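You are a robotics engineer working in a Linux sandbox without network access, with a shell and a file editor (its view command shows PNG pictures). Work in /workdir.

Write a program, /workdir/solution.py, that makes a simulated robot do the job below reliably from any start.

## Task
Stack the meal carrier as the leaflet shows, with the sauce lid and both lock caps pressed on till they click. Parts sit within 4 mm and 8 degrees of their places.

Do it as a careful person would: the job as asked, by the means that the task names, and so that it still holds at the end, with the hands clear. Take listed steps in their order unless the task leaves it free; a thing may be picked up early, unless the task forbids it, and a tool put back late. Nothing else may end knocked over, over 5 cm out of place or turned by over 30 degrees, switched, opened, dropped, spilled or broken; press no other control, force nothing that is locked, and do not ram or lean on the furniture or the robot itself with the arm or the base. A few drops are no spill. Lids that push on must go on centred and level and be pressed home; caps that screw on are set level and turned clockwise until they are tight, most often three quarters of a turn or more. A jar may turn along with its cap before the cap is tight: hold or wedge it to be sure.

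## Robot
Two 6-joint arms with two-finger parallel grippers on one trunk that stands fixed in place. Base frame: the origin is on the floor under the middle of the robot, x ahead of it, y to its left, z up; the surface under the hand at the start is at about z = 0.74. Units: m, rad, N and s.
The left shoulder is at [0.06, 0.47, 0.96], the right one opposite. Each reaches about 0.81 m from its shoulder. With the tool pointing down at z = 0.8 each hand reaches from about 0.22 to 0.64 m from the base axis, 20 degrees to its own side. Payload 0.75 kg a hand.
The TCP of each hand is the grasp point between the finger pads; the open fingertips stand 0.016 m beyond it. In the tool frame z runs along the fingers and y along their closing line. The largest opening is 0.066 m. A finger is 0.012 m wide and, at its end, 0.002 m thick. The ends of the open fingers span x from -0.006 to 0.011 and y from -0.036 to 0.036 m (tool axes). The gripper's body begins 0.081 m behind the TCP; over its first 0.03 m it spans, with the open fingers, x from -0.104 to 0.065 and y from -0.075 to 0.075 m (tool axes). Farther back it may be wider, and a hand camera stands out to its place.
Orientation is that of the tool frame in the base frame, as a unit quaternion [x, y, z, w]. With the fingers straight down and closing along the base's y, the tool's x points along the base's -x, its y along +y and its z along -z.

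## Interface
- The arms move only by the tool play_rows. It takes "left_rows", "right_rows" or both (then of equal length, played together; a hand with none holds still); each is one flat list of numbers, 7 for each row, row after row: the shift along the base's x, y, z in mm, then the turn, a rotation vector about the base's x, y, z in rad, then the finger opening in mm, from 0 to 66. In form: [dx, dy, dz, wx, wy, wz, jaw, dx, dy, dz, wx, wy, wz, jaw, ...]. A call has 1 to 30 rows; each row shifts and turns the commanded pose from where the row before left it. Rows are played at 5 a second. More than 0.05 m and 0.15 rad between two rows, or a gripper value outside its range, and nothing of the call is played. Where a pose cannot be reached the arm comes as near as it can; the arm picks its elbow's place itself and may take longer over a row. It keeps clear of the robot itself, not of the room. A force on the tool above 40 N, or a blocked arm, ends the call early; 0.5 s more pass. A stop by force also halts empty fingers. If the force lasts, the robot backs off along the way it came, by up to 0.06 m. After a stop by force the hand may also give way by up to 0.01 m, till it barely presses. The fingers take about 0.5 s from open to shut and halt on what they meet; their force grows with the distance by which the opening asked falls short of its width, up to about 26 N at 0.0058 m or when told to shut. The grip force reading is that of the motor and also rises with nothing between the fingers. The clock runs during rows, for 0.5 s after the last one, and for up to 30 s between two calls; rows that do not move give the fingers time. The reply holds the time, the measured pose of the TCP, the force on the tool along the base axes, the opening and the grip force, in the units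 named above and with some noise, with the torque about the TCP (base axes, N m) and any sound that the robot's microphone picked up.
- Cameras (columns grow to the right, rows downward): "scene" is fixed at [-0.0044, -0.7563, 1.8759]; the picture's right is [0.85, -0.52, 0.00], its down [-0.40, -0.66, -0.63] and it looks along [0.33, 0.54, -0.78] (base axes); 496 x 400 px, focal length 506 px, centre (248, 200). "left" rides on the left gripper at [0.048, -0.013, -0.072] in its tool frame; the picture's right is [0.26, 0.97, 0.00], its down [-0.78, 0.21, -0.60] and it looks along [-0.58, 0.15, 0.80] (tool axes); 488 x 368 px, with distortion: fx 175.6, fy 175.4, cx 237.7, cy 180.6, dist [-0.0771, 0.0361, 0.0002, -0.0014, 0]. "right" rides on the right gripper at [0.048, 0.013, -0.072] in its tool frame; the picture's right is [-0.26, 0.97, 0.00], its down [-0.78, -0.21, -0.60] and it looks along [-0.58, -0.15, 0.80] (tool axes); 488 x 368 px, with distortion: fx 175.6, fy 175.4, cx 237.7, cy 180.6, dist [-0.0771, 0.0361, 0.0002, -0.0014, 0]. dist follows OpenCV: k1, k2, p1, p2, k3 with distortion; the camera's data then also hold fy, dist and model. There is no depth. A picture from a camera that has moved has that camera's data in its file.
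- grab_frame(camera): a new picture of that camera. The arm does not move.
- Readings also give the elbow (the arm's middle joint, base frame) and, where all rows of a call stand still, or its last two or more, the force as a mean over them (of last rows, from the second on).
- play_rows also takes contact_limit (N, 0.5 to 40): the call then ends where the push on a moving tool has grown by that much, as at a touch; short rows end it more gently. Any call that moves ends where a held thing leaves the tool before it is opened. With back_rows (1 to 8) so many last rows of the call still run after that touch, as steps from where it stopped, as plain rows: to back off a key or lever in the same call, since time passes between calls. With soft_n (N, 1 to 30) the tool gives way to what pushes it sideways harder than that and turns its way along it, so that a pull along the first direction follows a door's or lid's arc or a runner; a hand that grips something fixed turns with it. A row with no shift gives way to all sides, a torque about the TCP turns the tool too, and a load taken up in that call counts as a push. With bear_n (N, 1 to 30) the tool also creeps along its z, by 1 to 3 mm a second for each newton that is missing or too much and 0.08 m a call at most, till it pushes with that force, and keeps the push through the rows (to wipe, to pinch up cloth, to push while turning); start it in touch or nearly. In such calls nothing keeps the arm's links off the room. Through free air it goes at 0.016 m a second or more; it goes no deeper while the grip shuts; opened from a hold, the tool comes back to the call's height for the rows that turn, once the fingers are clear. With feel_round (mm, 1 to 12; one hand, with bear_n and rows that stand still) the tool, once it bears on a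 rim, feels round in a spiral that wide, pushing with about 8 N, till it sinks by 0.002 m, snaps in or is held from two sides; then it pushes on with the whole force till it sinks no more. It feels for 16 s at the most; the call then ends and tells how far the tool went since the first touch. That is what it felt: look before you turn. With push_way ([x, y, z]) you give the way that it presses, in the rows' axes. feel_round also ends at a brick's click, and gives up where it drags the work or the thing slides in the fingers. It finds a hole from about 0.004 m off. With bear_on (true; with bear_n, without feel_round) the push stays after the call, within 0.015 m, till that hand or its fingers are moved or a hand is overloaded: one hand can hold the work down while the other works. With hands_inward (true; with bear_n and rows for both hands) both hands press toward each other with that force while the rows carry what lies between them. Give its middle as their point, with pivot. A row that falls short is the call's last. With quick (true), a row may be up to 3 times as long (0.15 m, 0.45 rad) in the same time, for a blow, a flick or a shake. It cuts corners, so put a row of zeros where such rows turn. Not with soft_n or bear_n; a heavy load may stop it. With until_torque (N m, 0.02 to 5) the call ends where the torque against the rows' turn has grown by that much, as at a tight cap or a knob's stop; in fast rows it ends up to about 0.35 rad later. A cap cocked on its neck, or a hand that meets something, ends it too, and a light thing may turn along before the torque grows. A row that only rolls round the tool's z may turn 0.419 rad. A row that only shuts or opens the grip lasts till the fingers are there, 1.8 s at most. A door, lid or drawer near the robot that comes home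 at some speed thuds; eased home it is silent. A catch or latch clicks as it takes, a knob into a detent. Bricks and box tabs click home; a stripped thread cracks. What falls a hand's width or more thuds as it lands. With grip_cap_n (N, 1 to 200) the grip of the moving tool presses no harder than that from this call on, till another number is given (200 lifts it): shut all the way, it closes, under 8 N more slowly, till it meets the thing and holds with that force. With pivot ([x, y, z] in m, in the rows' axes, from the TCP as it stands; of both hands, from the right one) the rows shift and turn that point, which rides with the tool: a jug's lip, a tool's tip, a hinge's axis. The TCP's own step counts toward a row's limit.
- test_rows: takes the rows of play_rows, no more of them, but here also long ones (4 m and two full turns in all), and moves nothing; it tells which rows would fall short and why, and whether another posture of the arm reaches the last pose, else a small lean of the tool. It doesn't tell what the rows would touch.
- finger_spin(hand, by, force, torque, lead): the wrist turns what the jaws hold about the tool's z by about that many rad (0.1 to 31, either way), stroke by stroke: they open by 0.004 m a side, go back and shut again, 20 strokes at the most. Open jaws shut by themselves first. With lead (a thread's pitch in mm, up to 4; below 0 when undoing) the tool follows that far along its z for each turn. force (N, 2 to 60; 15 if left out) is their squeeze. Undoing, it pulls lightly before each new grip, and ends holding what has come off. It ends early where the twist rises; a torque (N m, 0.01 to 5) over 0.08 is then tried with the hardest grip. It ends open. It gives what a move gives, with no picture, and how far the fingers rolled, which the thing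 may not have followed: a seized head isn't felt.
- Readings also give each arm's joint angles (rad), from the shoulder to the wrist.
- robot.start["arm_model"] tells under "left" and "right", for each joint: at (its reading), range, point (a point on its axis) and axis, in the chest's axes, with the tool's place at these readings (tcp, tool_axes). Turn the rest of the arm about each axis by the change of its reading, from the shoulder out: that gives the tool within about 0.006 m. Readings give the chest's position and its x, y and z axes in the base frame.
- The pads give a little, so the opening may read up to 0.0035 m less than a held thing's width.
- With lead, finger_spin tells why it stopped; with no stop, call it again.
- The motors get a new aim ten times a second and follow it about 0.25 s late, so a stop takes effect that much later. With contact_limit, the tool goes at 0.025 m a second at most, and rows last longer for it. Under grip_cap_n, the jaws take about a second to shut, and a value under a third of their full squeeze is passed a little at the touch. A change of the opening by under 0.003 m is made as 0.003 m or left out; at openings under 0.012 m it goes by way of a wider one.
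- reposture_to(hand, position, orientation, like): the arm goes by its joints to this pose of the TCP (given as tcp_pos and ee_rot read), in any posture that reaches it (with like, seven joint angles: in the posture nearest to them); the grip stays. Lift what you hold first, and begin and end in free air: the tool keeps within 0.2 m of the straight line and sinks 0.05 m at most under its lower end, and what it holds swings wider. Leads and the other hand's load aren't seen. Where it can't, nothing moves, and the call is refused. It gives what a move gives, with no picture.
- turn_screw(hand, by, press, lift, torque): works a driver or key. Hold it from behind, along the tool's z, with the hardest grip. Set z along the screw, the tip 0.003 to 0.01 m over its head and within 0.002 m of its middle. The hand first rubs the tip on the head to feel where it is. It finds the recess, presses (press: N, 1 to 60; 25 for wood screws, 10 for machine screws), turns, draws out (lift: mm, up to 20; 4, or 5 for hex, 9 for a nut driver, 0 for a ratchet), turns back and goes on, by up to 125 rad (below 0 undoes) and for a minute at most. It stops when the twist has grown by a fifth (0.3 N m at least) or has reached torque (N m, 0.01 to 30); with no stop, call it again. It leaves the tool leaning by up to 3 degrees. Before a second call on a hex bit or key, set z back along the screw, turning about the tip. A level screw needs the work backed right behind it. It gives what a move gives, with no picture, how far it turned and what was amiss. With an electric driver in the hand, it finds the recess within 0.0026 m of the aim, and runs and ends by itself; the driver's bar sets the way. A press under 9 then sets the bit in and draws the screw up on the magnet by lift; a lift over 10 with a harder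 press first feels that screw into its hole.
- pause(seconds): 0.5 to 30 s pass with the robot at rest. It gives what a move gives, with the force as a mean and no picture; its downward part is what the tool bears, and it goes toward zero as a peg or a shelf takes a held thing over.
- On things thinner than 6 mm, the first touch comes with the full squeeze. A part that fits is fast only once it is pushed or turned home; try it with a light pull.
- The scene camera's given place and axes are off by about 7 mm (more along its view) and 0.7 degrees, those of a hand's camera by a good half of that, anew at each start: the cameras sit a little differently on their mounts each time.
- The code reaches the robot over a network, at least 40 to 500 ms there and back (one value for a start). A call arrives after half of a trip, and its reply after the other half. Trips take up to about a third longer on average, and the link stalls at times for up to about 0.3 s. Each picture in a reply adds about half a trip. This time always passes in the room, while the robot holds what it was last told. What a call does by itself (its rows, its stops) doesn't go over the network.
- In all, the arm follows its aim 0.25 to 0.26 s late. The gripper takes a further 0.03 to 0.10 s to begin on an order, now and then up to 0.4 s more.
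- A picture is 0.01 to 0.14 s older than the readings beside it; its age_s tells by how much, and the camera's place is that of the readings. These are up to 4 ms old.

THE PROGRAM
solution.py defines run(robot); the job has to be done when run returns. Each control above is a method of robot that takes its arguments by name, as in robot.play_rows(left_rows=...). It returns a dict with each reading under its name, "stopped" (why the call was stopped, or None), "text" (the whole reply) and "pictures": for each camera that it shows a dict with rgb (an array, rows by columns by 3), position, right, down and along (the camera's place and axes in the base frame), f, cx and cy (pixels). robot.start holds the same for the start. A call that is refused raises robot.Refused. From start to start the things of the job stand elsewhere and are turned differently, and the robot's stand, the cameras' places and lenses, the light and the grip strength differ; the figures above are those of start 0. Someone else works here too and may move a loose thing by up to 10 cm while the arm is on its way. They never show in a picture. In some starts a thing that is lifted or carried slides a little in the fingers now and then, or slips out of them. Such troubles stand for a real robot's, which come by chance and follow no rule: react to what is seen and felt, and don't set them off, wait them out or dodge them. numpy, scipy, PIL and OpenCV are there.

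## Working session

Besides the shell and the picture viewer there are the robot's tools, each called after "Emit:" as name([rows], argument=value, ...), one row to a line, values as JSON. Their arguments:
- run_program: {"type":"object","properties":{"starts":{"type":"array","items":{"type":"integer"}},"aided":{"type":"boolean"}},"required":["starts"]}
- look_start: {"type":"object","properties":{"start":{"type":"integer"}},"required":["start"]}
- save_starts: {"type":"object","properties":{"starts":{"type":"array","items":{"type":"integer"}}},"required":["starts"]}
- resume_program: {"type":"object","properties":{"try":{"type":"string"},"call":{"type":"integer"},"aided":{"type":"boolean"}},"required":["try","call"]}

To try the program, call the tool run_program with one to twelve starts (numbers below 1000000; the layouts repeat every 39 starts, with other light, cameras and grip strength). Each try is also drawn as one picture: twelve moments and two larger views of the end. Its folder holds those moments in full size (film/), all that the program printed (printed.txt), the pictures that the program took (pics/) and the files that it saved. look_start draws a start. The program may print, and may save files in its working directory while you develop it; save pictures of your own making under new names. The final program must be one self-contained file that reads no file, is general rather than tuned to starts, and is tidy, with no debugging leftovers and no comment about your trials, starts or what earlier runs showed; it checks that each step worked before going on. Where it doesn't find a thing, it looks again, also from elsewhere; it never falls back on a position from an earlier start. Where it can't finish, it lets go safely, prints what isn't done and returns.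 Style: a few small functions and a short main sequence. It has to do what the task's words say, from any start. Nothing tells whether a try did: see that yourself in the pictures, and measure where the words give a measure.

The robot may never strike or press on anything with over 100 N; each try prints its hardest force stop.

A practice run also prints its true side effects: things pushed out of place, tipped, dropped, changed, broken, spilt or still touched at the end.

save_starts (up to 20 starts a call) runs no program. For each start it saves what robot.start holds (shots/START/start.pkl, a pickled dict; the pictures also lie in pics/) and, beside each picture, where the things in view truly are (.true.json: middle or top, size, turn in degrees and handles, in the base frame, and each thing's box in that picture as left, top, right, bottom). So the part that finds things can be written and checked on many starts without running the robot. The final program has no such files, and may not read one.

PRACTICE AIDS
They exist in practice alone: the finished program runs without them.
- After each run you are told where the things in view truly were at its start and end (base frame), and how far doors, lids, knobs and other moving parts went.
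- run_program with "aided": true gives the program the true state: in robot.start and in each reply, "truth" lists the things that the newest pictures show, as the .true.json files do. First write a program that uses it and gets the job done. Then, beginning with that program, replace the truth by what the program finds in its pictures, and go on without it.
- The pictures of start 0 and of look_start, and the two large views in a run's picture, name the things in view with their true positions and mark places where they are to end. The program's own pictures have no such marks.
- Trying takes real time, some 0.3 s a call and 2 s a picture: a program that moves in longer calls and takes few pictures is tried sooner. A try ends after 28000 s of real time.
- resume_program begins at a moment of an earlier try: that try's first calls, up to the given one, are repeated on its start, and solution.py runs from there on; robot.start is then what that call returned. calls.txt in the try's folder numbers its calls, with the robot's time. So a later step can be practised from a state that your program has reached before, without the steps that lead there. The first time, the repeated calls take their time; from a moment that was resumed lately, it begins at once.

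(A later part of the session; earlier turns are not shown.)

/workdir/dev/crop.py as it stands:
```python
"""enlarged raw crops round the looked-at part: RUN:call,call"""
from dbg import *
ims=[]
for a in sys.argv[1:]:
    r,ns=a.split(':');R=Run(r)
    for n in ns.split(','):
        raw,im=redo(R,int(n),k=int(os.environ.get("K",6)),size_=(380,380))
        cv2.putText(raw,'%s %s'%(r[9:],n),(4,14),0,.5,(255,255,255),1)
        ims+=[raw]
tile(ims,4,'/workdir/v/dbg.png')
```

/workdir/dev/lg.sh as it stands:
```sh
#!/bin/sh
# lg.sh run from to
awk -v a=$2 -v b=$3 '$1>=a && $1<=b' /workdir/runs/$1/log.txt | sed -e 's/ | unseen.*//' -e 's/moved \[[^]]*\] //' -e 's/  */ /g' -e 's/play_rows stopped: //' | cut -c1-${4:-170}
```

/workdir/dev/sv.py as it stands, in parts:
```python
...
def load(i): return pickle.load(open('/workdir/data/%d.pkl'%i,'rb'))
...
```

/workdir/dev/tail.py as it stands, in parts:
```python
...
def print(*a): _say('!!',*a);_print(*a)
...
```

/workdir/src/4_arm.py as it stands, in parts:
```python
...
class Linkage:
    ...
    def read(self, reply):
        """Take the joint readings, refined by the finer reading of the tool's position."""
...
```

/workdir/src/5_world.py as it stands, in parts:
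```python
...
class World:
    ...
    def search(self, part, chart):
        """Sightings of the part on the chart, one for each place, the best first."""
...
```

Emit:
run_program(starts=[313,324,326,328,330,331,332,333,343], aided=true)

```text
start 313: the program ran to its end; ended at 1114 s after 608 calls; force stops 0; side effects: none; picture: runs/036_start313/film.png
truly, at the start (base frame, m): carrier frame middle [0.533, 0.036, 0.839], turned -172.0 degrees; blue carrier pot middle [0.386, 0.286, 0.767], turned 174.0 degrees; yellow carrier pot middle [0.592, 0.227, 0.767], turned 25.0 degrees; red carrier pot middle [0.528, 0.466, 0.767], turned 28.0 degrees; carrier lid middle [0.332, -0.136, 0.748], turned -92.0 degrees; carrier lid middle [0.607, -0.143, 0.748], turned -61.0 degrees; carrier lid middle [0.397, -0.35, 0.748], turned -103.0 degrees; pot divider middle [0.627, -0.326, 0.766], turned -89.0 degrees; sauce tub middle [0.587, -0.45, 0.754], turned 136.0 degrees; carrier handle middle [0.297, 0.056, 0.762], turned -100.0 degrees; sauce lid middle [0.377, -0.017, 0.745], turned 109.0 degrees; lock cap middle [0.557, -0.272, 0.759], turned -56.0 degrees; lock cap middle [0.678, -0.341, 0.749], turned -88.0 degrees; drying board middle [0.577, -0.327, 0.751], turned -89.0 degrees
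truly, at the end (base frame, m): carrier frame middle [0.318, 0.0, 0.839], turned -169.0 degrees; blue carrier pot middle [0.318, 0.0, 0.772], turned -169.0 degrees; yellow carrier pot middle [0.319, 0.001, 0.829], turned 11.0 degrees; red carrier pot middle [0.319, 0.001, 0.886], turned 11.0 degrees; carrier lid middle [0.318, 0.0, 0.794], turned -140.0 degrees; carrier lid middle [0.319, 0.001, 0.908], turned 4.0 degrees; carrier lid middle [0.319, 0.001, 0.851], turned -158.0 degrees; carrier handle middle [0.318, 0.001, 0.938], turned -169.0 degrees; lock cap middle [0.248, -0.014, 0.935], turned -69.0 degrees; lock cap middle [0.387, 0.014, 0.935], turned 94.0 degrees; white pizza box lid flap middle [0.45, -0.625, 0.741], turned to 0.0 degrees (shut 90.0, open 0.0); white pizza box left lid wing middle [0.354, -0.722, 0.741], turned to 0.0 degrees (shut 90.0, open 0.0); drying board middle [0.576, -0.327, 0.751], turned -89.0 degrees
truly, parts that move: white pizza box lid flap turns from 90 (shut) to 0 (open) degrees: 0 at the start, 0 to 0 on the way, 0 at the end; white pizza box left lid wing turns from 90 (shut) to 0 (open) degrees: 0 at the start, 0 to 0 on the way, 0 at the end; white pizza box right lid wing turns from 90 (shut) to 0 (open) degrees: 0 at the start, 0 to 0 on the way, 0 at the end; white pizza box lid turns from 90 (shut) to 0 (open) degrees: 0 at the start, 0 to 0 on the way, 0 at the end
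frame: it is not where it was
lid: it slipped out of the fingers

start 324: the program ran to its end; ended at 970 s after 531 calls; force stops 0; side effects: none; picture: runs/036_start324/film.png
truly, at the start (base frame, m): carrier frame middle [0.546, 0.045, 0.839], turned -170.0 degrees; blue carrier pot middle [0.373, 0.24, 0.767], turned -87.0 degrees; yellow carrier pot middle [0.518, 0.226, 0.767], turned 95.0 degrees; red carrier pot middle [0.551, 0.422, 0.767], turned -157.0 degrees; carrier lid middle [0.334, -0.14, 0.748], turned -86.0 degrees; carrier lid middle [0.516, -0.123, 0.748], turned -77.0 degrees; carrier lid middle [0.362, -0.292, 0.748], turned -88.0 degrees; pot divider middle [0.582, -0.313, 0.766], turned -85.0 degrees; sauce tub middle [0.702, -0.236, 0.754], turned 131.0 degrees; carrier handle middle [0.319, 0.037, 0.762], turned 92.0 degrees; sauce lid middle [0.333, -0.424, 0.745], turned -41.0 degrees; lock cap middle [0.407, 0.043, 0.75], turned -67.0 degrees; lock cap middle [0.631, -0.113, 0.75], turned -58.0 degrees; white pizza box left lid wing middle [0.354, -0.722, 0.741], turned to 0.0 degrees (shut 90.0, open 0.0); white pizza box lid middle [0.45, -0.725, 0.741], turned to 0.0 degrees (shut 90.0, open 0.0); white pizza box left back ear middle [0.345, -0.831, 0.741], turned to 0.0 degrees (shut 90.0, open 0.0)
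truly, at the end (base frame, m): carrier frame middle [0.32, 0.0, 0.839], turned -171.0 degrees; blue carrier pot middle [0.321, -0.001, 0.772], turned 9.0 degrees; yellow carrier pot middle [0.321, 0.001, 0.829], turned 9.0 degrees; red carrier pot middle [0.32, -0.001, 0.886], turned -172.0 degrees; carrier lid middle [0.32, -0.001, 0.794], turned -137.0 degrees; carrier lid middle [0.321, 0.0, 0.851], turned -53.0 degrees; carrier lid middle [0.321, -0.001, 0.908], turned 174.0 degrees; carrier handle middle [0.32, -0.001, 0.938], turned 9.0 degrees; lock cap middle [0.25, -0.011, 0.935], turned -17.0 degrees; lock cap middle [0.39, 0.011, 0.935], turned -78.0 degrees; white pizza box lid flap middle [0.45, -0.625, 0.741], turned to 0.0 degrees (shut 90.0, open 0.0); drying board middle [0.531, -0.317, 0.751], turned -85.0 degrees; white pizza box left lid wing middle [0.354, -0.722, 0.741], turned to 0.0 degrees (shut 90.0, open 0.0)
truly, parts that move: white pizza box left lid wing turns from 90 (shut) to 0 (open) degrees: 0 at the start, 0 to 0 on the way, 0 at the end; white pizza box lid turns from 90 (shut) to 0 (open) degrees: 0 at the start, 0 to 0 on the way, 0 at the end; white pizza box left back ear turns from 90 (shut) to 0 (open) degrees: 0 at the start, 0 to 0 on the way, 0 at the end; white pizza box lid flap turns from 90 (shut) to 0 (open) degrees: 0 at the start, 0 to 0 on the way, 0 at the end; white pizza box right lid wing turns from 90 (shut) to 0 (open) degrees: 0 at the start, 0 to 0 on the way, 0 at the end

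start 326: the program ran to its end; ended at 986 s after 539 calls; force stops 0; side effects: none; picture: runs/036_start326/film.png
truly, at the start (base frame, m): carrier frame middle [0.565, 0.062, 0.839], turned 179.0 degrees; blue carrier pot middle [0.345, 0.218, 0.767], turned 76.0 degrees; yellow carrier pot middle [0.54, 0.274, 0.767], turned -104.0 degrees; red carrier pot middle [0.354, 0.43, 0.767], turned -126.0 degrees; carrier lid middle [0.314, -0.132, 0.748], turned -101.0 degrees; carrier lid middle [0.55, -0.102, 0.748], turned -17.0 degrees; carrier lid middle [0.299, -0.33, 0.748], turned -72.0 degrees; pot divider middle [0.535, -0.31, 0.766], turned -90.0 degrees; sauce tub middle [0.615, -0.233, 0.754], turned -12.0 degrees; carrier handle middle [0.384, 0.025, 0.762], turned -135.0 degrees; sauce lid middle [0.455, -0.464, 0.745], turned 142.0 degrees; lock cap middle [0.284, 0.014, 0.75], turned 79.0 degrees; lock cap middle [0.408, -0.396, 0.75], turned 22.0 degrees
truly, at the end (base frame, m): carrier frame middle [0.317, 0.008, 0.839], turned -168.0 degrees; blue carrier pot middle [0.318, 0.007, 0.772], turned -168.0 degrees; yellow carrier pot middle [0.318, 0.008, 0.829], turned -168.0 degrees; red carrier pot middle [0.317, 0.007, 0.886], turned 12.0 degrees; carrier lid middle [0.318, 0.007, 0.908], turned 165.0 degrees; carrier lid middle [0.318, 0.008, 0.851], turned 87.0 degrees; carrier lid middle [0.318, 0.008, 0.794], turned -154.0 degrees; carrier handle middle [0.317, 0.007, 0.938], turned -168.0 degrees; lock cap middle [0.386, 0.022, 0.935], turned 110.0 degrees; lock cap middle [0.247, -0.007, 0.935], turned -57.0 degrees; white pizza box lid flap middle [0.4, -0.625, 0.741], turned to 0.0 degrees (shut 90.0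, open 0.0); drying board middle [0.484, -0.31, 0.751], turned -90.0 degrees; white pizza box left lid wing middle [0.304, -0.722, 0.741], turned to 0.0 degrees (shut 90.0, open 0.0); white pizza box lid middle [0.4, -0.726, 0.741], turned to 0.0 degrees (shut 90.0, open 0.0)
truly, parts that move: white pizza box lid flap turns from 90 (shut) to 0 (open) degrees: 0 at the start, 0 to 0 on the way, 0 at the end; white pizza box left lid wing turns from 90 (shut) to 0 (open) degrees: 0 at the start, 0 to 0 on the way, 0 at the end; white pizza box right lid wing turns from 90 (shut) to 0 (open) degrees: 0 at the start, 0 to 0 on the way, 0 at the end; white pizza box lid turns from 90 (shut) to 0 (open) degrees: 0 at the start, 0 to 0 on the way, 0 at the end

start 328: the program ran to its end; ended at 979 s after 563 calls; force stops 0; side effects: none; picture: runs/036_start328/film.png
truly, at the start (base frame, m): carrier frame middle [0.51, -0.004, 0.839], turned -90.0 degrees; blue carrier pot middle [0.395, 0.187, 0.767], turned -91.0 degrees; yellow carrier pot middle [0.572, 0.162, 0.767], turned 173.0 degrees; red carrier pot middle [0.381, 0.38, 0.767], turned 179.0 degrees; carrier lid middle [0.367, -0.186, 0.748], turned -108.0 degrees; carrier lid middle [0.551, -0.191, 0.748], turned -60.0 degrees; carrier lid middle [0.338, -0.378, 0.748], turned -97.0 degrees; pot divider middle [0.585, -0.36, 0.766], turned -90.0 degrees; sauce tub middle [0.671, -0.179, 0.754], turned -168.0 degrees; carrier handle middle [0.344, -0.008, 0.762], turned 132.0 degrees; sauce lid middle [0.415, -0.499, 0.745], turned 63.0 degrees; lock cap middle [0.477, -0.363, 0.759], turned 157.0 degrees; lock cap middle [0.539, -0.387, 0.759], turned 129.0 degrees;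 drying board middle [0.535, -0.36, 0.751], turned -90.0 degrees
truly, at the end (base frame, m): carrier frame middle [0.32, 0.007, 0.839], turned -16.0 degrees; blue carrier pot middle [0.321, 0.007, 0.772], turned -16.0 degrees; yellow carrier pot middle [0.321, 0.007, 0.829], turned 164.0 degrees; red carrier pot middle [0.321, 0.007, 0.886], turned -16.0 degrees; carrier lid middle [0.321, 0.007, 0.908], turned 54.0 degrees; carrier lid middle [0.321, 0.007, 0.851], turned 129.0 degrees; carrier lid middle [0.321, 0.006, 0.794], turned -8.0 degrees; carrier handle middle [0.32, 0.007, 0.938], turned 164.0 degrees; lock cap middle [0.252, 0.027, 0.935], turned -84.0 degrees; lock cap middle [0.388, -0.012, 0.935], turned -170.0 degrees; drying board middle [0.535, -0.36, 0.751], turned -90.0 degrees; white pizza box lid flap middle [0.45, -0.675, 0.741], turned to 0.0 degrees (shut 90.0, open 0.0)
truly, parts that move: white pizza box lid flap turns from 90 (shut) to 0 (open) degrees: 0 at the start, 0 to 0 on the way, 0 at the end; white pizza box right lid wing turns from 90 (shut) to 0 (open) degrees: 0 at the start, 0 to 0 on the way, 0 at the end; white pizza box lid turns from 90 (shut) to 0 (open) degrees: 0 at the start, 0 to 0 on the way, 0 at the end; white pizza box left lid wing turns from 90 (shut) to 0 (open) degrees: 0 at the start, 0 to 0 on the way, 0 at the end
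divider: it slipped out of the fingers
lid: it slipped out of the fingers
lid: it is not where it was

start 330: the program ran to its end; ended at 972 s after 490 calls; force stops 0; side effects: none; picture: runs/036_start330/film.png
truly, at the start (base frame, m): carrier frame middle [0.376, 0.038, 0.839], turned -83.0 degrees; blue carrier pot middle [0.26, 0.384, 0.767], turned -98.0 degrees; yellow carrier pot middle [0.523, 0.268, 0.767], turned -91.0 degrees; red carrier pot middle [0.522, 0.459, 0.767], turned -173.0 degrees; carrier lid middle [0.246, -0.126, 0.748], turned -89.0 degrees; carrier lid middle [0.469, -0.143, 0.748], turned -84.0 degrees; carrier lid middle [0.287, -0.322, 0.748], turned -89.0 degrees; pot divider middle [0.52, -0.349, 0.766], turned -89.0 degrees; sauce tub middle [0.489, 0.082, 0.754], turned 144.0 degrees; carrier handle middle [0.352, 0.237, 0.762], turned -4.0 degrees; sauce lid middle [0.316, -0.467, 0.745], turned -64.0 degrees; lock cap middle [0.549, -0.327, 0.759], turned -55.0 degrees; lock cap middle [0.658, -0.142, 0.75], turned 119.0 degrees; meal carrier leaflet middle [0.708, 0.131, 0.873], turned -86.0 degrees; drying board middle [0.47, -0.35, 0.751], turned -89.0 degrees
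truly, at the end (base frame, m): carrier frame middle [0.324, 0.009, 0.839], turned -41.0 degrees; blue carrier pot middle [0.324, 0.008, 0.772], turned -41.0 degrees; yellow carrier pot middle [0.324, 0.008, 0.829], turned 139.0 degrees; red carrier pot middle [0.324, 0.008, 0.886], turned 139.0 degrees; carrier lid middle [0.324, 0.009, 0.908], turned -174.0 degrees; carrier lid middle [0.323, 0.008, 0.851], turned -140.0 degrees; carrier lid middle [0.323, 0.008, 0.794], turned -175.0 degrees; carrier handle middle [0.324, 0.009, 0.938], turned -42.0 degrees; lock cap middle [0.377, -0.038, 0.935], turned 81.0 degrees; lock cap middle [0.271, 0.056, 0.935], turned 92.0 degrees; drying board middle [0.469, -0.35, 0.751], turned -89.0 degrees; white pizza box lid flap middle [0.35, -0.625, 0.741], turned to 0.0 degrees (shut 90.0, open 0.0); white pizza box left lid wing middle [0.254, -0.722, 0.741], turned to 0.0 degrees (shut 90.0, open 0.0); white pizza box lid middle [0.35, -0.725, 0.741], turned to 0.0 degrees (shut 90.0, open 0.0); white pizza box right lid wing middle [0.446, -0.722, 0.741], turned to 0.0 degrees (shut 90.0, open 0.0)
truly, parts that move: white pizza box lid flap turns from 90 (shut) to 0 (open) degrees: 0 at the start, 0 to 0 on the way, 0 at the end; white pizza box left lid wing turns from 90 (shut) to 0 (open) degrees: 0 at the start, 0 to 0 on the way, 0 at the end; white pizza box right lid wing turns from 90 (shut) to 0 (open) degrees: 0 at the start, 0 to 0 on the way, 0 at the end; white pizza box lid turns from 90 (shut) to 0 (open) degrees: 0 at the start, 0 to 0 on the way, 0 at the end
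red pot: it is not where it was

start 331: the program ran to its end; ended at 938 s after 552 calls; force stops 0; side effects: none; picture: runs/036_start331/film.png
truly, at the start (base frame, m): carrier frame middle [0.596, -0.117, 0.839], turned 74.0 degrees; blue carrier pot middle [0.34, 0.079, 0.767], turned -82.0 degrees; yellow carrier pot middle [0.533, 0.087, 0.767], turned -87.0 degrees; red carrier pot middle [0.57, 0.311, 0.767], turned 149.0 degrees; carrier lid middle [0.349, -0.291, 0.748], turned -95.0 degrees; carrier lid middle [0.546, -0.302, 0.748], turned -170.0 degrees; carrier lid middle [0.366, -0.436, 0.748], turned -89.0 degrees; pot divider middle [0.585, -0.46, 0.766], turned -90.0 degrees; sauce tub middle [0.723, -0.421, 0.754], turned -105.0 degrees; carrier handle middle [0.319, -0.122, 0.762], turned -74.0 degrees; sauce lid middle [0.387, -0.586, 0.745], turned 153.0 degrees; lock cap middle [0.391, -0.073, 0.75], turned -101.0 degrees; lock cap middle [0.552, -0.513, 0.759], turned 101.0 degrees; drying board middle [0.535, -0.46, 0.751], turned -90.0 degrees
truly, at the end (base frame, m): carrier frame middle [0.322, 0.008, 0.839], turned 162.0 degrees; blue carrier pot middle [0.323, 0.007, 0.772], turned -18.0 degrees; yellow carrier pot middle [0.323, 0.008, 0.829], turned 162.0 degrees; red carrier pot middle [0.323, 0.007, 0.886], turned 162.0 degrees; carrier lid middle [0.323, 0.009, 0.851], turned -53.0 degrees; carrier lid middle [0.322, 0.007, 0.908], turned 172.0 degrees; carrier lid middle [0.323, 0.007, 0.794], turned -1.0 degrees; carrier handle middle [0.321, 0.008, 0.938], turned -18.0 degrees; lock cap middle [0.255, 0.03, 0.935], turned -158.0 degrees; lock cap middle [0.389, -0.015, 0.935], turned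 35.0 degrees; drying board middle [0.534, -0.46, 0.751], turned -90.0 degrees
truly, parts that move: white pizza box lid flap turns from 90 (shut) to 0 (open) degrees: 0 at the start, 0 to 0 on the way, 0 at the end; white pizza box lid turns from 90 (shut) to 0 (open) degrees: 0 at the start, 0 to 0 on the way, 0 at the end; white pizza box left lid wing turns from 90 (shut) to 0 (open) degrees: 0 at the start, 0 to 0 on the way, 0 at the end; white pizza box right lid wing turns from 90 (shut) to 0 (open) degrees: 0 at the start, 0 to 0 on the way, 0 at the end

start 332: the program ran to its end; ended at 1034 s after 530 calls; force stops 0; side effects: none; picture: runs/036_start332/film.png
truly, at the start (base frame, m): carrier frame middle [0.51, -0.01, 0.839], turned -90.0 degrees; blue carrier pot middle [0.358, 0.103, 0.767], turned -81.0 degrees; yellow carrier pot middle [0.584, 0.199, 0.767], turned 91.0 degrees; red carrier pot middle [0.408, 0.32, 0.767], turned -36.0 degrees; carrier lid middle [0.355, -0.185, 0.748], turned -90.0 degrees; carrier lid middle [0.566, -0.181, 0.748], turned 15.0 degrees; carrier lid middle [0.355, -0.332, 0.748], turned -97.0 degrees; pot divider middle [0.639, -0.345, 0.766], turned -89.0 degrees; sauce tub middle [0.398, -0.455, 0.754], turned 23.0 degrees; carrier handle middle [0.355, -0.055, 0.762], turned -151.0 degrees; sauce lid middle [0.587, -0.339, 0.754], turned -104.0 degrees; lock cap middle [0.736, -0.388, 0.75], turned 141.0 degrees; lock cap middle [0.461, -0.128, 0.75], turned 79.0 degrees; meal carrier leaflet middle [0.811, 0.041, 0.873], turned -87.0 degrees
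truly, at the end (base frame, m): carrier frame middle [0.317, 0.005, 0.839], turned -17.0 degrees; blue carrier pot middle [0.317, 0.004, 0.772], turned -16.0 degrees; yellow carrier pot middle [0.317, 0.005, 0.829], turned -17.0 degrees; red carrier pot middle [0.318, 0.005, 0.886], turned 164.0 degrees; carrier lid middle [0.317, 0.005, 0.908], turned 134.0 degrees; carrier lid middle [0.317, 0.006, 0.851], turned 88.0 degrees; carrier lid middle [0.317, 0.004, 0.794], turned -100.0 degrees; carrier handle middle [0.317, 0.005, 0.938], turned -16.0 degrees; lock cap middle [0.385, -0.015, 0.935], turned -114.0 degrees; lock cap middle [0.249, 0.025, 0.935], turned 14.0 degrees; white pizza box lid flap middle [0.45, -0.675, 0.741], turned to 0.0 degrees (shut 90.0, open 0.0); drying board middle [0.589, -0.345, 0.751], turned -89.0 degrees
truly, parts that move: white pizza box lid flap turns from 90 (shut) to 0 (open) degrees: 0 at the start, 0 to 0 on the way, 0 at the end; white pizza box lid turns from 90 (shut) to 0 (open) degrees: 0 at the start, 0 to 0 on the way, 0 at the end; white pizza box right lid wing turns from 90 (shut) to 0 (open) degrees: 0 at the start, 0 to 0 on the way, 0 at the end; white pizza box left lid wing turns from 90 (shut) to 0 (open) degrees: 0 at the start, 0 to 0 on the way, 0 at the end
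handle: it slipped out of the fingers

start 333: the program ran to its end; ended at 1142 s after 634 calls; force stops 0; side effects: cantina tub lid is still touched; picture: runs/036_start333/film.png
truly, at the start (base frame, m): carrier frame middle [0.563, -0.053, 0.839], turned -80.0 degrees; blue carrier pot middle [0.35, 0.144, 0.767], turned -88.0 degrees; yellow carrier pot middle [0.511, 0.182, 0.767], turned -91.0 degrees; red carrier pot middle [0.327, 0.354, 0.767], turned -149.0 degrees; carrier lid middle [0.312, -0.232, 0.748], turned -79.0 degrees; carrier lid middle [0.471, -0.247, 0.748], turned 71.0 degrees; carrier lid middle [0.291, -0.391, 0.748], turned -86.0 degrees; pot divider middle [0.642, -0.44, 0.766], turned -97.0 degrees; sauce tub middle [0.283, -0.503, 0.754], turned 3.0 degrees; carrier handle middle [0.311, -0.056, 0.762], turned -118.0 degrees; sauce lid middle [0.589, -0.373, 0.754], turned -11.0 degrees; lock cap middle [0.62, -0.206, 0.75], turned 61.0 degrees; lock cap middle [0.47, -0.437, 0.75], turned 11.0 degrees; meal carrier leaflet middle [0.765, -0.079, 0.873], turned -90.0 degrees
truly, at the end (base frame, m): carrier frame middle [0.319, -0.012, 0.839], turned -7.0 degrees; blue carrier pot middle [0.319, -0.012, 0.772], turned -7.0 degrees; yellow carrier pot middle [0.319, -0.013, 0.829], turned 173.0 degrees; carrier lid middle [0.312, -0.232, 0.748], turned -79.0 degrees; carrier lid middle [0.471, -0.247, 0.748], turned 71.0 degrees; carrier lid middle [0.319, -0.013, 0.794], turned 177.0 degrees; sauce tub middle [0.318, -0.013, 0.819], turned 128.0 degrees; sauce lid middle [0.293, -0.447, 1.045], turned 86.0 degrees; lock cap middle [0.62, -0.206, 0.75], turned 61.0 degrees; lock cap middle [0.47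, -0.437, 0.75], turned 11.0 degrees; drying board middle [0.595, -0.438, 0.751], turned -95.0 degrees; white pizza box lid flap middle [0.4, -0.725, 0.741], turned to 0.0 degrees (shut 90.0, open 0.0)
truly, parts that move: white pizza box lid flap turns from 90 (shut) to 0 (open) degrees: 0 at the start, 0 to 0 on the way, 0 at the end; white pizza box right lid wing turns from 90 (shut) to 0 (open) degrees: 0 at the start, 0 to 0 on the way, 0 at the end; white pizza box left lid wing turns from 90 (shut) to 0 (open) degrees: 0 at the start, 0 to 0 on the way, 0 at the end; white pizza box lid turns from 90 (shut) to 0 (open) degrees: 0 at the start, 0 to 0 on the way, 0 at the end
sauce lid: the fingers missed it
sauce lid: it is not held as it should be
sauce lid: it does not go in
sauce lid: it does not go in
sauce lid: it does not go in
Stopped: gave up on the sauce lid. Not stacked: sauce lid, lid, red pot, lid, handle, lock cap, lock cap.

start 343: the program ran to its end; ended at 668 s after 329 calls; force stops 1, the hardest at 40 N; side effects: cantina tub lid is still touched; picture: runs/036_start343/film.png
truly, at the start (base frame, m): carrier frame middle [0.51, -0.01, 0.839], turned -90.0 degrees; blue carrier pot middle [0.445, 0.183, 0.767], turned -86.0 degrees; yellow carrier pot middle [0.629, 0.233, 0.767], turned 62.0 degrees; red carrier pot middle [0.366, 0.378, 0.767], turned 171.0 degrees; carrier lid middle [0.337, -0.174, 0.748], turned -82.0 degrees; carrier lid middle [0.578, -0.185, 0.748], turned 16.0 degrees; carrier lid middle [0.383, -0.425, 0.748], turned -2.0 degrees; pot divider middle [0.623, -0.398, 0.766], turned -90.0 degrees; sauce tub middle [0.385, 0.051, 0.754], turned 85.0 degrees; carrier handle middle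 [0.303, 0.046, 0.762], turned -79.0 degrees; sauce lid middle [0.666, -0.362, 0.751], turned 97.0 degrees; lock cap middle [0.638, -0.037, 0.75], turned -21.0 degrees; lock cap middle [0.553, -0.328, 0.759], turned -47.0 degrees; drying board middle [0.573, -0.398, 0.751], turned -90.0 degrees
truly, at the end (base frame, m): carrier frame middle [0.323, 0.006, 0.839], turned -15.0 degrees; blue carrier pot middle [0.322, 0.005, 0.772], turned -15.0 degrees; yellow carrier pot middle [0.323, 0.005, 0.829], turned -15.0 degrees; red carrier pot middle [0.366, 0.378, 0.767], turned 171.0 degrees; carrier lid middle [0.337, -0.174, 0.748], turned -82.0 degrees; carrier lid middle [0.322, 0.005, 0.794], turned 88.0 degrees; carrier lid middle [0.383, -0.425, 0.748], turned -2.0 degrees; sauce tub middle [0.322, 0.005, 0.819], turned 83.0 degrees; carrier handle middle [0.522, 0.376, 0.762], turned -89.0 degrees; sauce lid middle [0.301, -0.434, 1.043], turned 105.0 degrees; lock cap middle [0.547, -0.329, 0.759], turned -46.0 degrees; drying board middle [0.568, -0.398, 0.751], turned -89.0 degrees; white pizza box lid flap middle [0.45, -0.675, 0.741], turned to 0.0 degrees (shut 90.0, open 0.0)
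truly, parts that move: white pizza box lid flap turns from 90 (shut) to 0 (open) degrees: 0 at the start, 0 to 0 on the way, 0 at the end; white pizza box right lid wing turns from 90 (shut) to 0 (open) degrees: 0 at the start, 0 to 0 on the way, 0 at the end
sauce tub: it slipped out of the fingers
sauce lid: there is no place to set it down
sauce lid: there is no place to set it down
sauce lid: there is no place to set it down
sauce lid: out of reach
sauce lid: out of reach
Stopped: gave up on the sauce lid. Not stacked: sauce lid, lid, red pot, lid, handle, lock cap, lock cap.
```

```bash
cd /workdir; n=$(grep 'STACK sauce lid' runs/036_start333/log.txt | head -1 | awk '{print $1}'); dev/lg.sh 036_start333 $n $((n+75)) 165
```

```text
 266 498.0 look l q0.63 w80 sauce tub err[1.7 1.3 -0.1] y0.0 t0/0 true[320 -11] foot805 | q0.53 yellow pot err[1.6 1.0 0.4] y0.9 t0/0 true[320 -11] foot802
 266 498.0 STACK sauce lid
 266 498.0 pick sauce lid right tilt 0
 269 510.3 look r q0.62 w62 sauce lid err[1.1 1.4 -0.4] y0.0 t0/0 true[590 -373] foot749
 271 513.4 look r q0.63 w64 sauce lid err[1.3 1.4 -0.5] y0.0 t0/0 true[590 -373] foot749
 273 516.3 look r q0.64 w65 sauce lid err[1.4 1.4 -0.6] y0.0 t0/0 true[590 -373] foot749
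 277 521.6 home [0.0 -0.7 1.4] [-0.1 0.2 0.5]
 280 527.1 !! sauce lid: the fingers missed it
 280 527.1 find sauce lid
 284 537.4 search sauce lid 0.28 [592 -343 740] t0
 284 537.4 STACK sauce lid
 284 537.4 pick sauce lid right tilt 0
 286 550.5 look r q0.52 w62 sauce lid err[0.1 0.3 -6.2] y0.0 t0/164 true[592 -342] foot737
 288 554.0 look r q0.44 w63 sauce lid err[0.2 -0.6 -6.2] y0.0 t0/164 true[592 -342] foot737
 290 556.8 look r q0.60 w64 sauce lid err[0.7 -4.1 -9.5] y0.0 t8/164 true[592 -342] foot737
 297 566.1 home [-1.4 -3.5 -2.8] [-0.1 -0.0 -0.3]
 298 567.7 width 42.7
 300 569.8 look r q0.42 w48 sauce lid err[-1.6 -8.8 -18.5] y0.0 t14/149 true[599 -357] foot766
 302 575.1 look l unseen sauce lid err[-1.3 -8.7 -18.2] y0.0 t13/148 true[600 -357] foot769 | q0.58 sauce tub err[1.4 1.2 -0.1] y0.0 t0/0 true[320 -11] foot805
 305 582.5 look r q0.27 w50 sauce lid err[6.3 5.2 -20.6] y0.0 t1/152 true[324 -23] foot946 | q0.40 sauce tub err[1.2 1.2 -0.2] y0.0 t0/0 true[320 -11] foot805
 306 582.5 look l unseen sauce lid err[6.3 5.2 -20.6] y0.0 t1/152 true[324 -23] foot946 | q0.56 sauce tub err[1.3 1.2 -0.2] y0.0 t0/0 true[320 -11] foot805
 306 582.5 !! sauce lid: it is not held as it should be
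 309 589.4 look r q0.52 w49 sauce lid err[3.4 7.8 -16.2] y0.0 t6/153 true[390 -392] foot787
 311 595.2 press 1 [-2.6 1.2 0.5] [0.2 0.4 0.1]
 311 595.2 release
 314 598.8 look r q0.56 w61 sauce lid err[-0.7 4.3 -6.1] y0.0 t2/180 true[385 -385] foot740
 314 598.8 find sauce lid
 319 615.1 search sauce lid 0.48 [387 -382 740] t0
 319 615.1 STACK sauce lid
 319 615.1 pick sauce lid right tilt 0
 321 625.5 look r q0.60 w63 sauce lid err[3.3 1.2 -8.3] y0.0 t6/180 true[385 -385] foot740
 323 629.0 look r q0.52 w63 sauce lid err[2.2 1.7 -5.9] y0.0 t7/180 true[385 -385] foot740
 325 631.7 look r q0.43 w65 sauce lid err[2.0 1.9 -4.9] y0.0 t8/180 true[385 -385] foot740
 326 633.5 home [-0.7 1.7 -3.6] [0.2 -0.1 0.9]
 327 635.1 width 45.1
 329 637.0 look r q0.53 w51 sauce lid err[2.3 1.0 -3.6] y0.0 t7/179 true[385 -383] foot778
 331 641.8 look l unseen sauce lid err[1.4 1.4 -3.8] y0.0 t6/179 true[387 -383] foot779 | q0.67 sauce tub err[1.0 1.4 -0.1] y0.0 t0/0 true[320 -11] foot805
 334 647.2 look r q0.58 w51 sauce lid err[3.5 3.7 -1.9] y0.0 t1/173 true[315 -14] foot943 | q0.48 sauce tub err[1.0 1.4 -0.1] y0.0 t0/0 true[320 -11] foot805
 335 647.2 look l unseen sauce lid err[3.6 3.6 -1.9] y0.0 t1/173 true[315 -14] foot943 | q0.63 sauce tub err[1.1 1.3 -0.1] y0.0 t0/0 true[320 -11] foot805
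 338 655.1 look r q0.45 w50 sauce lid err[3.6 2.8 -2.0] y0.0 t0/175 true[320 -11] foot837 | q0.34 sauce tub err[1.2 1.2 -0.1] y0.0 t0/0 true[320 -11] foot805
 339 655.1 look l q0.36 w55 sauce lid err[4.5 2.5 -1.2] y0.0 t0/175 true[319 -11] foot836 | q0.48 sauce tub err[1.2 1.2 -0.1] y0.0 t0/0 true[320 -11] foot805
```

```bash
cd /workdir; n=$(grep 'STACK sauce lid' runs/036_start343/log.txt | head -1 | awk '{print $1}'); dev/lg.sh 036_start343 $n 330 175; grep -E 'search sauce lid|survey' runs/036_start343/log.txt | head -2 | cut -c1-600
```

```text
 314 627.7 look r q0.54 w79 sauce tub err[-0.2 -3.7 0.1] y0.0 t0/0 true[322 5] foot805 | q0.47 yellow pot err[-0.4 -3.3 0.6] y-0.0 t0/0 true[323 5] foot802
 314 627.7 STACK sauce lid
 314 627.7 aside sauce lid
 314 627.7 pick sauce lid right tilt 15
 317 643.7 look r q0.52 w53 sauce lid err[-0.3 -7.3 -6.2] y0.0 t0/14 true[665 -362] foot739
 319 647.2 look r q0.44 w52 sauce lid err[-0.1 -7.5 -6.2] y0.0 t0/14 true[665 -362] foot739
 321 650.2 look r q0.65 w53 sauce lid err[0.2 -7.5 -1.7] y0.0 t13/14 true[665 -362] foot739
 322 652.7 * stopped in row 3 (right hand): the force on the tool passed its limit at 40 N (the readings are from after the stop); the commanded pose is now the measured one h
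 323 654.1 home [1.9 -1.1 5.9] [-0.1 4.3 -2.7]
 324 655.8 width 45.6
 326 657.9 look r q0.60 w41 sauce lid err[-1.6 -7.0 -1.4] y0.0 t17/17 true[657 -365] foot758
 326 657.9 !! sauce lid: there is no place to set it down
 327 661.4 !! sauce lid: there is no place to set it down
 328 664.1 !! sauce lid: there is no place to set it down
 328 664.1 !! sauce lid: out of reach
 328 664.1 !! sauce lid: out of reach
 328 664.1 !! Stopped: gave up on the sauce lid. Not stacked: sauce lid, lid, red pot, lid, handle, lock cap, lock cap.
 329 668.1 end cpu 150
  38   67.5   search sauce lid 0.36 [667 -371 740] t0
  38   67.5 survey leaflet [783 -108 740] | blue pot [447 179 740] | yellow pot [633 228 740] | red pot [369 376 740] | lid [577 -191 740] | lid [380 -430 740] | lid [335 -179 740] | frame [510 -16 740] | board [570 -404 740] | divider [620 -405 749] | handle [303 42 740] | sauce tub [386 46 740] | sauce lid [664 -369 740] | lock cap [551 -335 749] | lock cap [638 -44 740]
```

```bash
cd /workdir; python - <<'E'
import pickle,numpy as np
np.set_printoptions(precision=4,suppress=True,linewidth=200)
for run,a,b in(('036_start333',272,281),('036_start343',320,326)):
    L=pickle.load(open('runs/%s/log.pkl'%run,'rb'))
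    for e in L:
        if e[0]=='call' and a<=e[1]<=b:
            d=e[4];t=[(x['name'],x['centre'],x['tilt'],x['yaw']) for x in d.get('truth') or [] if x['name'] in('sauce lid','drying board')]
            print(e[1],e[2],d.get('right_tcp_pos'),'F',d.get('right_contact_force'),'w',d.get('right_grip_width'),d.get('heard'),t if e[2]=='grab_frame' else '')
E
K=2 python dev/crop.py 036_start333:271,273 036_start343:319,321
```

```text
272 play_rows [0.5929, -0.3701, 0.7693] F [1.6, 0.5, 0.9] w 0.0655 None 
273 grab_frame None F None w None None [('sauce lid', [0.59, -0.373, 0.754], 0, -11.0), ('drying board', [0.593, -0.434, 0.751], 0, -97.0)]
274 play_rows [0.5923, -0.3704, 0.7663] F [1.2, 0.6, 1.2] w 0.0655 None 
275 play_rows [0.5915, -0.3709, 0.765] F [-2.1, 0.6, 1.9] w 0.0655 None 
276 play_rows [0.5915, -0.3709, 0.765] F [-2.2, 0.5, 4.4] w 0.0655 None 
277 play_rows [0.5933, -0.3709, 0.7649] F [-1.7, 0.9, 6.2] w 0.0655 None 
278 play_rows [0.5952, -0.3744, 0.7652] F [-3.5, -0.5, 2.4] w 0.0091 None 
279 play_rows [0.596, -0.3808, 0.7649] F [-1.9, -3.2, 4.3] w 0.0661 None 
280 play_rows [0.5957, -0.375, 0.8324] F [-0.3, 0.1, -1.8] w 0.0661 None 
281 play_rows [0.5252, -0.4309, 0.8016] F [4.0, -1.4, -1.2] w 0.0661 None 
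320 play_rows [0.6652, -0.3623, 0.7612] F [-3.9, -0.9, 2.2] w 0.0654 None 
321 grab_frame None F None w None None [('sauce lid', [0.665, -0.362, 0.751], 14, 97.0), ('drying board', [0.571, -0.398, 0.751], 0, -90.0)]
322 play_rows [0.6684, -0.3622, 0.7587] F [-1.3, 0.7, 6.3] w 0.0654 None 
323 play_rows [0.6675, -0.3613, 0.7569] F [5.7, 0.9, 15.7] w 0.0651 None 
324 play_rows [0.6673, -0.3671, 0.7565] F [10.3, 0.8, 17.8] w 0.0456 None 
325 play_rows [0.658, -0.3645, 0.776] F [6.5, 1.0, -2.0] w 0.0456 None 
326 grab_frame None F None w None None [('sauce lid', [0.657, -0.365, 0.77], 17, 97.0), ('drying board', [0.568, -0.398, 0.751], 0, -89.0)]
6_start333 271 sauce lid 0.6296288518391734 (array([ 1.3,  1.4, -0.5]), 0, 0)
6_start333 273 sauce lid 0.641766530032294 (array([ 1.4,  1.4, -0.6]), 0, 0)
6_start343 319 sauce lid 0.6881402458989209 (array([ 1.3, -7.8, -3.1]), 12, 14)
6_start343 321 sauce lid 0.6427644159206602 (array([ 0.2, -7.5, -1.7]), 13, 14)
```

View /workdir/v/dbg.png

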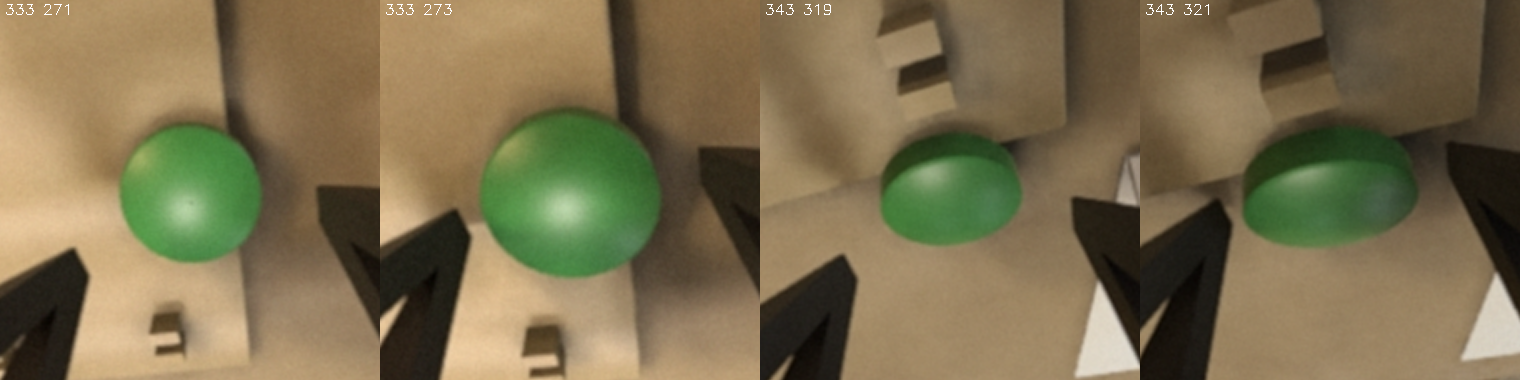

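```bash
cd /workdir; python - <<'E'
import glob,re,pickle,numpy as np
for r in sorted(glob.glob('runs/02[5-9]_*')+glob.glob('runs/03[2356]*')):
    T=open(r+'/log.txt').read().split('\n');L=pickle.load(open(r+'/log.pkl','rb'));C={e[1]:e for e in L if e[0]=='call'}
    for i,l in enumerate(T):
        m=re.match(r'\s*(\d+)\s+\S+ pick sauce lid (\w+) tilt (\d+)',l)
        if not m: continue
        B=T[i+1:i+9];h=[x for x in B if ' home ' in x];lk=[x for x in B if ' look ' in x]
        if not h or len(lk)<3: continue
        n=int(h[0].split()[0]);s=m[2];a,b=C[n][4],C[n+1][4]
        g=lambda x:re.search(r'err\[(.*?)\].* (t\d+/\d+) true\[(.*?)\] foot(\d+)',x)
        u,v=g(lk[2]),g(lk[3]) if len(lk)>3 else None
        if not u: continue
        print(r[5:].replace('_start',' '),'L%d'%(int(r.split('start')[1])%39),s[0],m[3],u[2],u[4],'ez',u[1].split()[2],'hz',re.search(r'\[(.*?)\]',h[0])[1].split()[2],'Fz %.0f'%a[s+'_contact_force'][2],'d',((np.subtract(b[s+'_tcp_pos'],a[s+'_tcp_pos']))*1000).round().astype(int),'w%.1f'%(b[s+'_grip_width']*1000),v[2] if v else '')
E
```

```text
025 0 L0 r 0 t1/0 805 ez -0.9 hz 0.1 Fz 2 d [ 0  0 -1] w46.0 t1/0Traceback (most recent call last):
  File "<stdin>", line 13, in <module>
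KeyError: 'right_contact_force'
```

```bash
cd /workdir; cat > /tmp/sl.py <<'E'
import glob,re,pickle,numpy as np,sys
for r in sorted(glob.glob('runs/02[5-9]_*')+glob.glob('runs/03[2356789]*')):
    T=open(r+'/log.txt').read().split('\n');L=pickle.load(open(r+'/log.pkl','rb'));C={e[1]:e for e in L if e[0]=='call'}
    for i,l in enumerate(T):
        m=re.match(r'\s*(\d+)\s+\S+ pick sauce lid (\w+) tilt (\d+)',l)
        if not m: continue
        B=T[i+1:i+9];h=[x for x in B if ' home ' in x];lk=[x for x in B if ' look ' in x]
        if not h or len(lk)<3: continue
        n=int(h[0].split()[0]);s=m[2];a,b=C[n-(C[n][2]=='grab_frame')][4],C[n+1][4]
        g=lambda x:re.search(r'err\[(.*?)\].* (t\d+/\d+) true\[(.*?)\] foot(\d+)',x)
        u,v=g(lk[2]),g(lk[3]) if len(lk)>3 else None
        if not u or int(u[4])>800: continue
        print(r[6:].replace('_start',' '),'L%d'%(int(r.split('start')[1])%39),s[0],m[3],u[2],u[4],'ez',u[1].split()[2],'hz',re.search(r'\[(.*?)\]',h[0])[1].split()[2],'F%.0f'%a[s+'_contact_force'][2],*((np.subtract(b[s+'_tcp_pos'],a[s+'_tcp_pos']))*1000).round().astype(int),'w%.1f'%(b[s+'_grip_width']*1000),v[2] if v else '',end=' | ')
E
python /tmp/sl.py
```

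```text
25 1 L1 r 0 t0/0 740 ez -0.3 hz -2.1 F1 0 -1 -1 w45.9 t1/1 | 25 11 L11 r 20 t20/20 738 ez -2.4 hz 0.4 F2 1 0 0 w45.0 t19/20 | 25 11 L11 r 0 t0/0 740 ez -0.5 hz -0.6 F1 0 0 0 w45.0 t1/0 | 25 13 L13 r 33 t0/0 740 ez -0.5 hz -1.5 F2 2 -3 0 w46.4 t0/0 | 25 13 L13 r 0 t0/0 740 ez -0.3 hz -0.6 F1 0 0 -1 w46.4 t1/1 | 25 3 L3 r 39 t0/0 740 ez -0.4 hz -1.4 F1 1 1 0 w45.4 t1/0 | 25 3 L3 r 0 t0/0 740 ez -0.3 hz -0.4 F2 0 -1 0 w45.1 t1/1 | 26 113 L35 r 25 t0/0 740 ez -0.4 hz -1.3 F2 0 0 0 w45.6 t1/0 | 26 113 L35 r 0 t0/0 740 ez -0.5 hz 0.8 F4 -2 0 0 w46.0 t0/0 | 26 93 L15 r 39 t0/0 740 ez -0.5 hz -2.0 F5 1 -3 0 w46.1 t1/1 | 26 93 L15 r 0 t0/0 740 ez -0.5 hz -1.5 F1 0 0 -1 w46.1 t0/0 | 26 95 L17 r 25 t0/0 740 ez -0.4 hz -0.9 F2 0 0 0 w44.9 t1/0 | 26 95 L17 r 0 t0/0 740 ez -0.4 hz -1.3 F0 -1 0 0 w46.0 t1/0 | 27 103 L25 r 39 t0/0 740 ez -0.4 hz -1.5 F2 1 -2 0 w45.4 t0/0 | 27 103 L25 r 0 t0/0 740 ez -0.5 hz 0.4 F2 1 0 0 w45.5 t0/1 | 27 88 L10 r 33 t0/0 740 ez -0.3 hz -1.3 F3 0 1 0 w45.6 t1/1 | 27 88 L10 r 0 t0/0 740 ez -0.4 hz -0.5 F2 0 0 0 w45.6 t0/0 | 27 9 L9 r 25 t0/0 740 ez -0.4 hz -1.6 F2 1 0 0 w45.8 t1/1 | 27 9 L9 r 0 t0/0 740 ez -0.5 hz -1.6 F0 -1 0 0 w45.8 t1/0 | 28 113 L35 r 25 t0/0 740 ez -0.4 hz -1.1 F3 0 1 0 w45.6 t1/0 | 28 113 L35 r 0 t0/0 740 ez -0.5 hz 0.2 F1 0 1 -1 w46.0 t0/0 | 28 23 L23 r 33 t0/0 740 ez -0.3 hz -0.8 F1 1 1 1 w45.6 t0/0 | 28 23 L23 r 0 t0/0 740 ez -0.4 hz -1.6 F1 -1 0 0 w46.0 t0/0 | 29 30 L30 r 25 t0/0 740 ez -0.4 hz -1.4 F1 0 0 0 w45.1 t1/0 | 29 30 L30 r 0 t0/0 740 ez -0.4 hz -0.7 F2 2 1 0 w46.1 t1/1 | 29 33 L33 r 33 t0/0 740 ez -0.4 hz -1.2 F1 1 0 0 w44.9 t1/0 | 29 33 L33 r 0 t0/0 740 ez -0.3 hz -0.9 F1 -1 0 -1 w46.2 t0/1 | 29 34 L34 r 15 t0/0 740 ez -0.4 hz -0.9 F1 0 0 -1 w45.4 t0/0 | 29 34 L34 r 0 t0/0 740 ez -0.5 hz -1.3 F2 0 1 0 w45.5 t1/1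 | 32 140 L23 r 33 t0/0 740 ez -0.3 hz -1.2 F0 0 0 0 w45.2 t0/0 | 32 140 L23 r 0 t0/0 740 ez -0.4 hz 1.1 F5 0 -2 0 w46.0 t1/1 | 32 142 L25 r 39 t0/0 740 ez -0.4 hz -1.9 F6 -1 0 0 w45.6 t1/1 | 32 142 L25 r 0 t0/0 740 ez -0.4 hz 0.8 F7 1 0 0 w45.6 t0/0 | 32 152 L35 r 25 t0/0 740 ez -0.6 hz -1.0 F2 -1 1 0 w45.6 t0/0 | 32 152 L35 r 0 t0/0 740 ez -0.5 hz -1.0 F1 0 0 0 w45.9 t1/1 | 32 171 L15 r 39 t0/0 740 ez -0.4 hz -1.5 F3 0 1 0 w46.0 t0/1 | 32 171 L15 r 0 t0/0 740 ez -0.5 hz 1.8 F7 0 1 1 w46.0 t0/0 | 33 196 L1 r 0 t0/0 740 ez -0.2 hz 1.0 F6 -5 4 0 w45.9 t0/0 | 33 198 L3 r 39 t0/0 740 ez -0.4 hz -1.1 F2 -1 1 0 w45.4 t0/0 | 33 198 L3 r 0 t0/0 740 ez -0.4 hz -0.4 F2 2 1 0 w45.4 t1/1 | 33 204 L9 r 25 t0/0 740 ez -0.4 hz -1.5 F2 1 1 0 w46.0 t1/0 | 33 204 L9 r 0 t0/0 740 ez -0.5 hz -0.7 F0 1 1 0 w46.0 t1/0 | 33 205 L10 r 33 t0/0 740 ez -0.3 hz -0.5 F3 1 -6 0 w45.7 t0/1 | 33 205 L10 r 0 t0/0 740 ez -0.4 hz 0.5 F2 1 0 0 w45.6 t0/0 | 35 274 L1 r 0 t0/0 740 ez -0.4 hz 0.0 F3 0 0 0 w46.0 t1/1 | 35 276 L3 r 33 t0/0 740 ez -0.6 hz -1.7 F3 0 0 0 w45.8 t0/1 | 35 276 L3 r 0 t0/0 740 ez -0.5 hz 0.6 F2 1 0 0 w45.5 t0/0 | 35 284 L11 r 5 t20/20 738 ez -1.5 hz -0.1 F1 -1 0 -1 w45.1 t20/23 | 35 284 L11 r 0 t0/0 740 ez -0.3 hz -1.3 F0 0 0 0 w45.1 t1/0 | 35 286 L13 r 33 t0/0 740 ez -0.5 hz -1.5 F3 -1 1 0 w46.0 t1/1 | 35 286 L13 r 0 t0/0 740 ez -0.4 hz -1.9 F0 1 1 0 w45.9 t0/0 | 35 290 L17 r 25 t0/0 740 ez -0.5 hz -1.9 F1 1 0 0 w44.8 t0/0 | 35 290 L17 r 0 t0/0 740 ez -0.3 hz 0.6 F1 0 1 0 w46.2 t1/1 | 35 308 L35 r 25 t0/0 740 ez -0.4 hz -1.3 F1 0 0 0 w45.6 t0/0 | 35 308 L35 r 0 t0/0 740 ez -0.4 hz -2.1 F1 0 0 0 w45.9 t1/1 | 36 313 L1 r 0 t0/0 740 ez -0.2 hz 0.3 F4 -1 1 0 w45.8 t1/0 | 36 343 L31 r 15 t13/14 739 ez -1.7 hz 5.9 F16 0 -6 0 w45.6 t17/17 | 
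```

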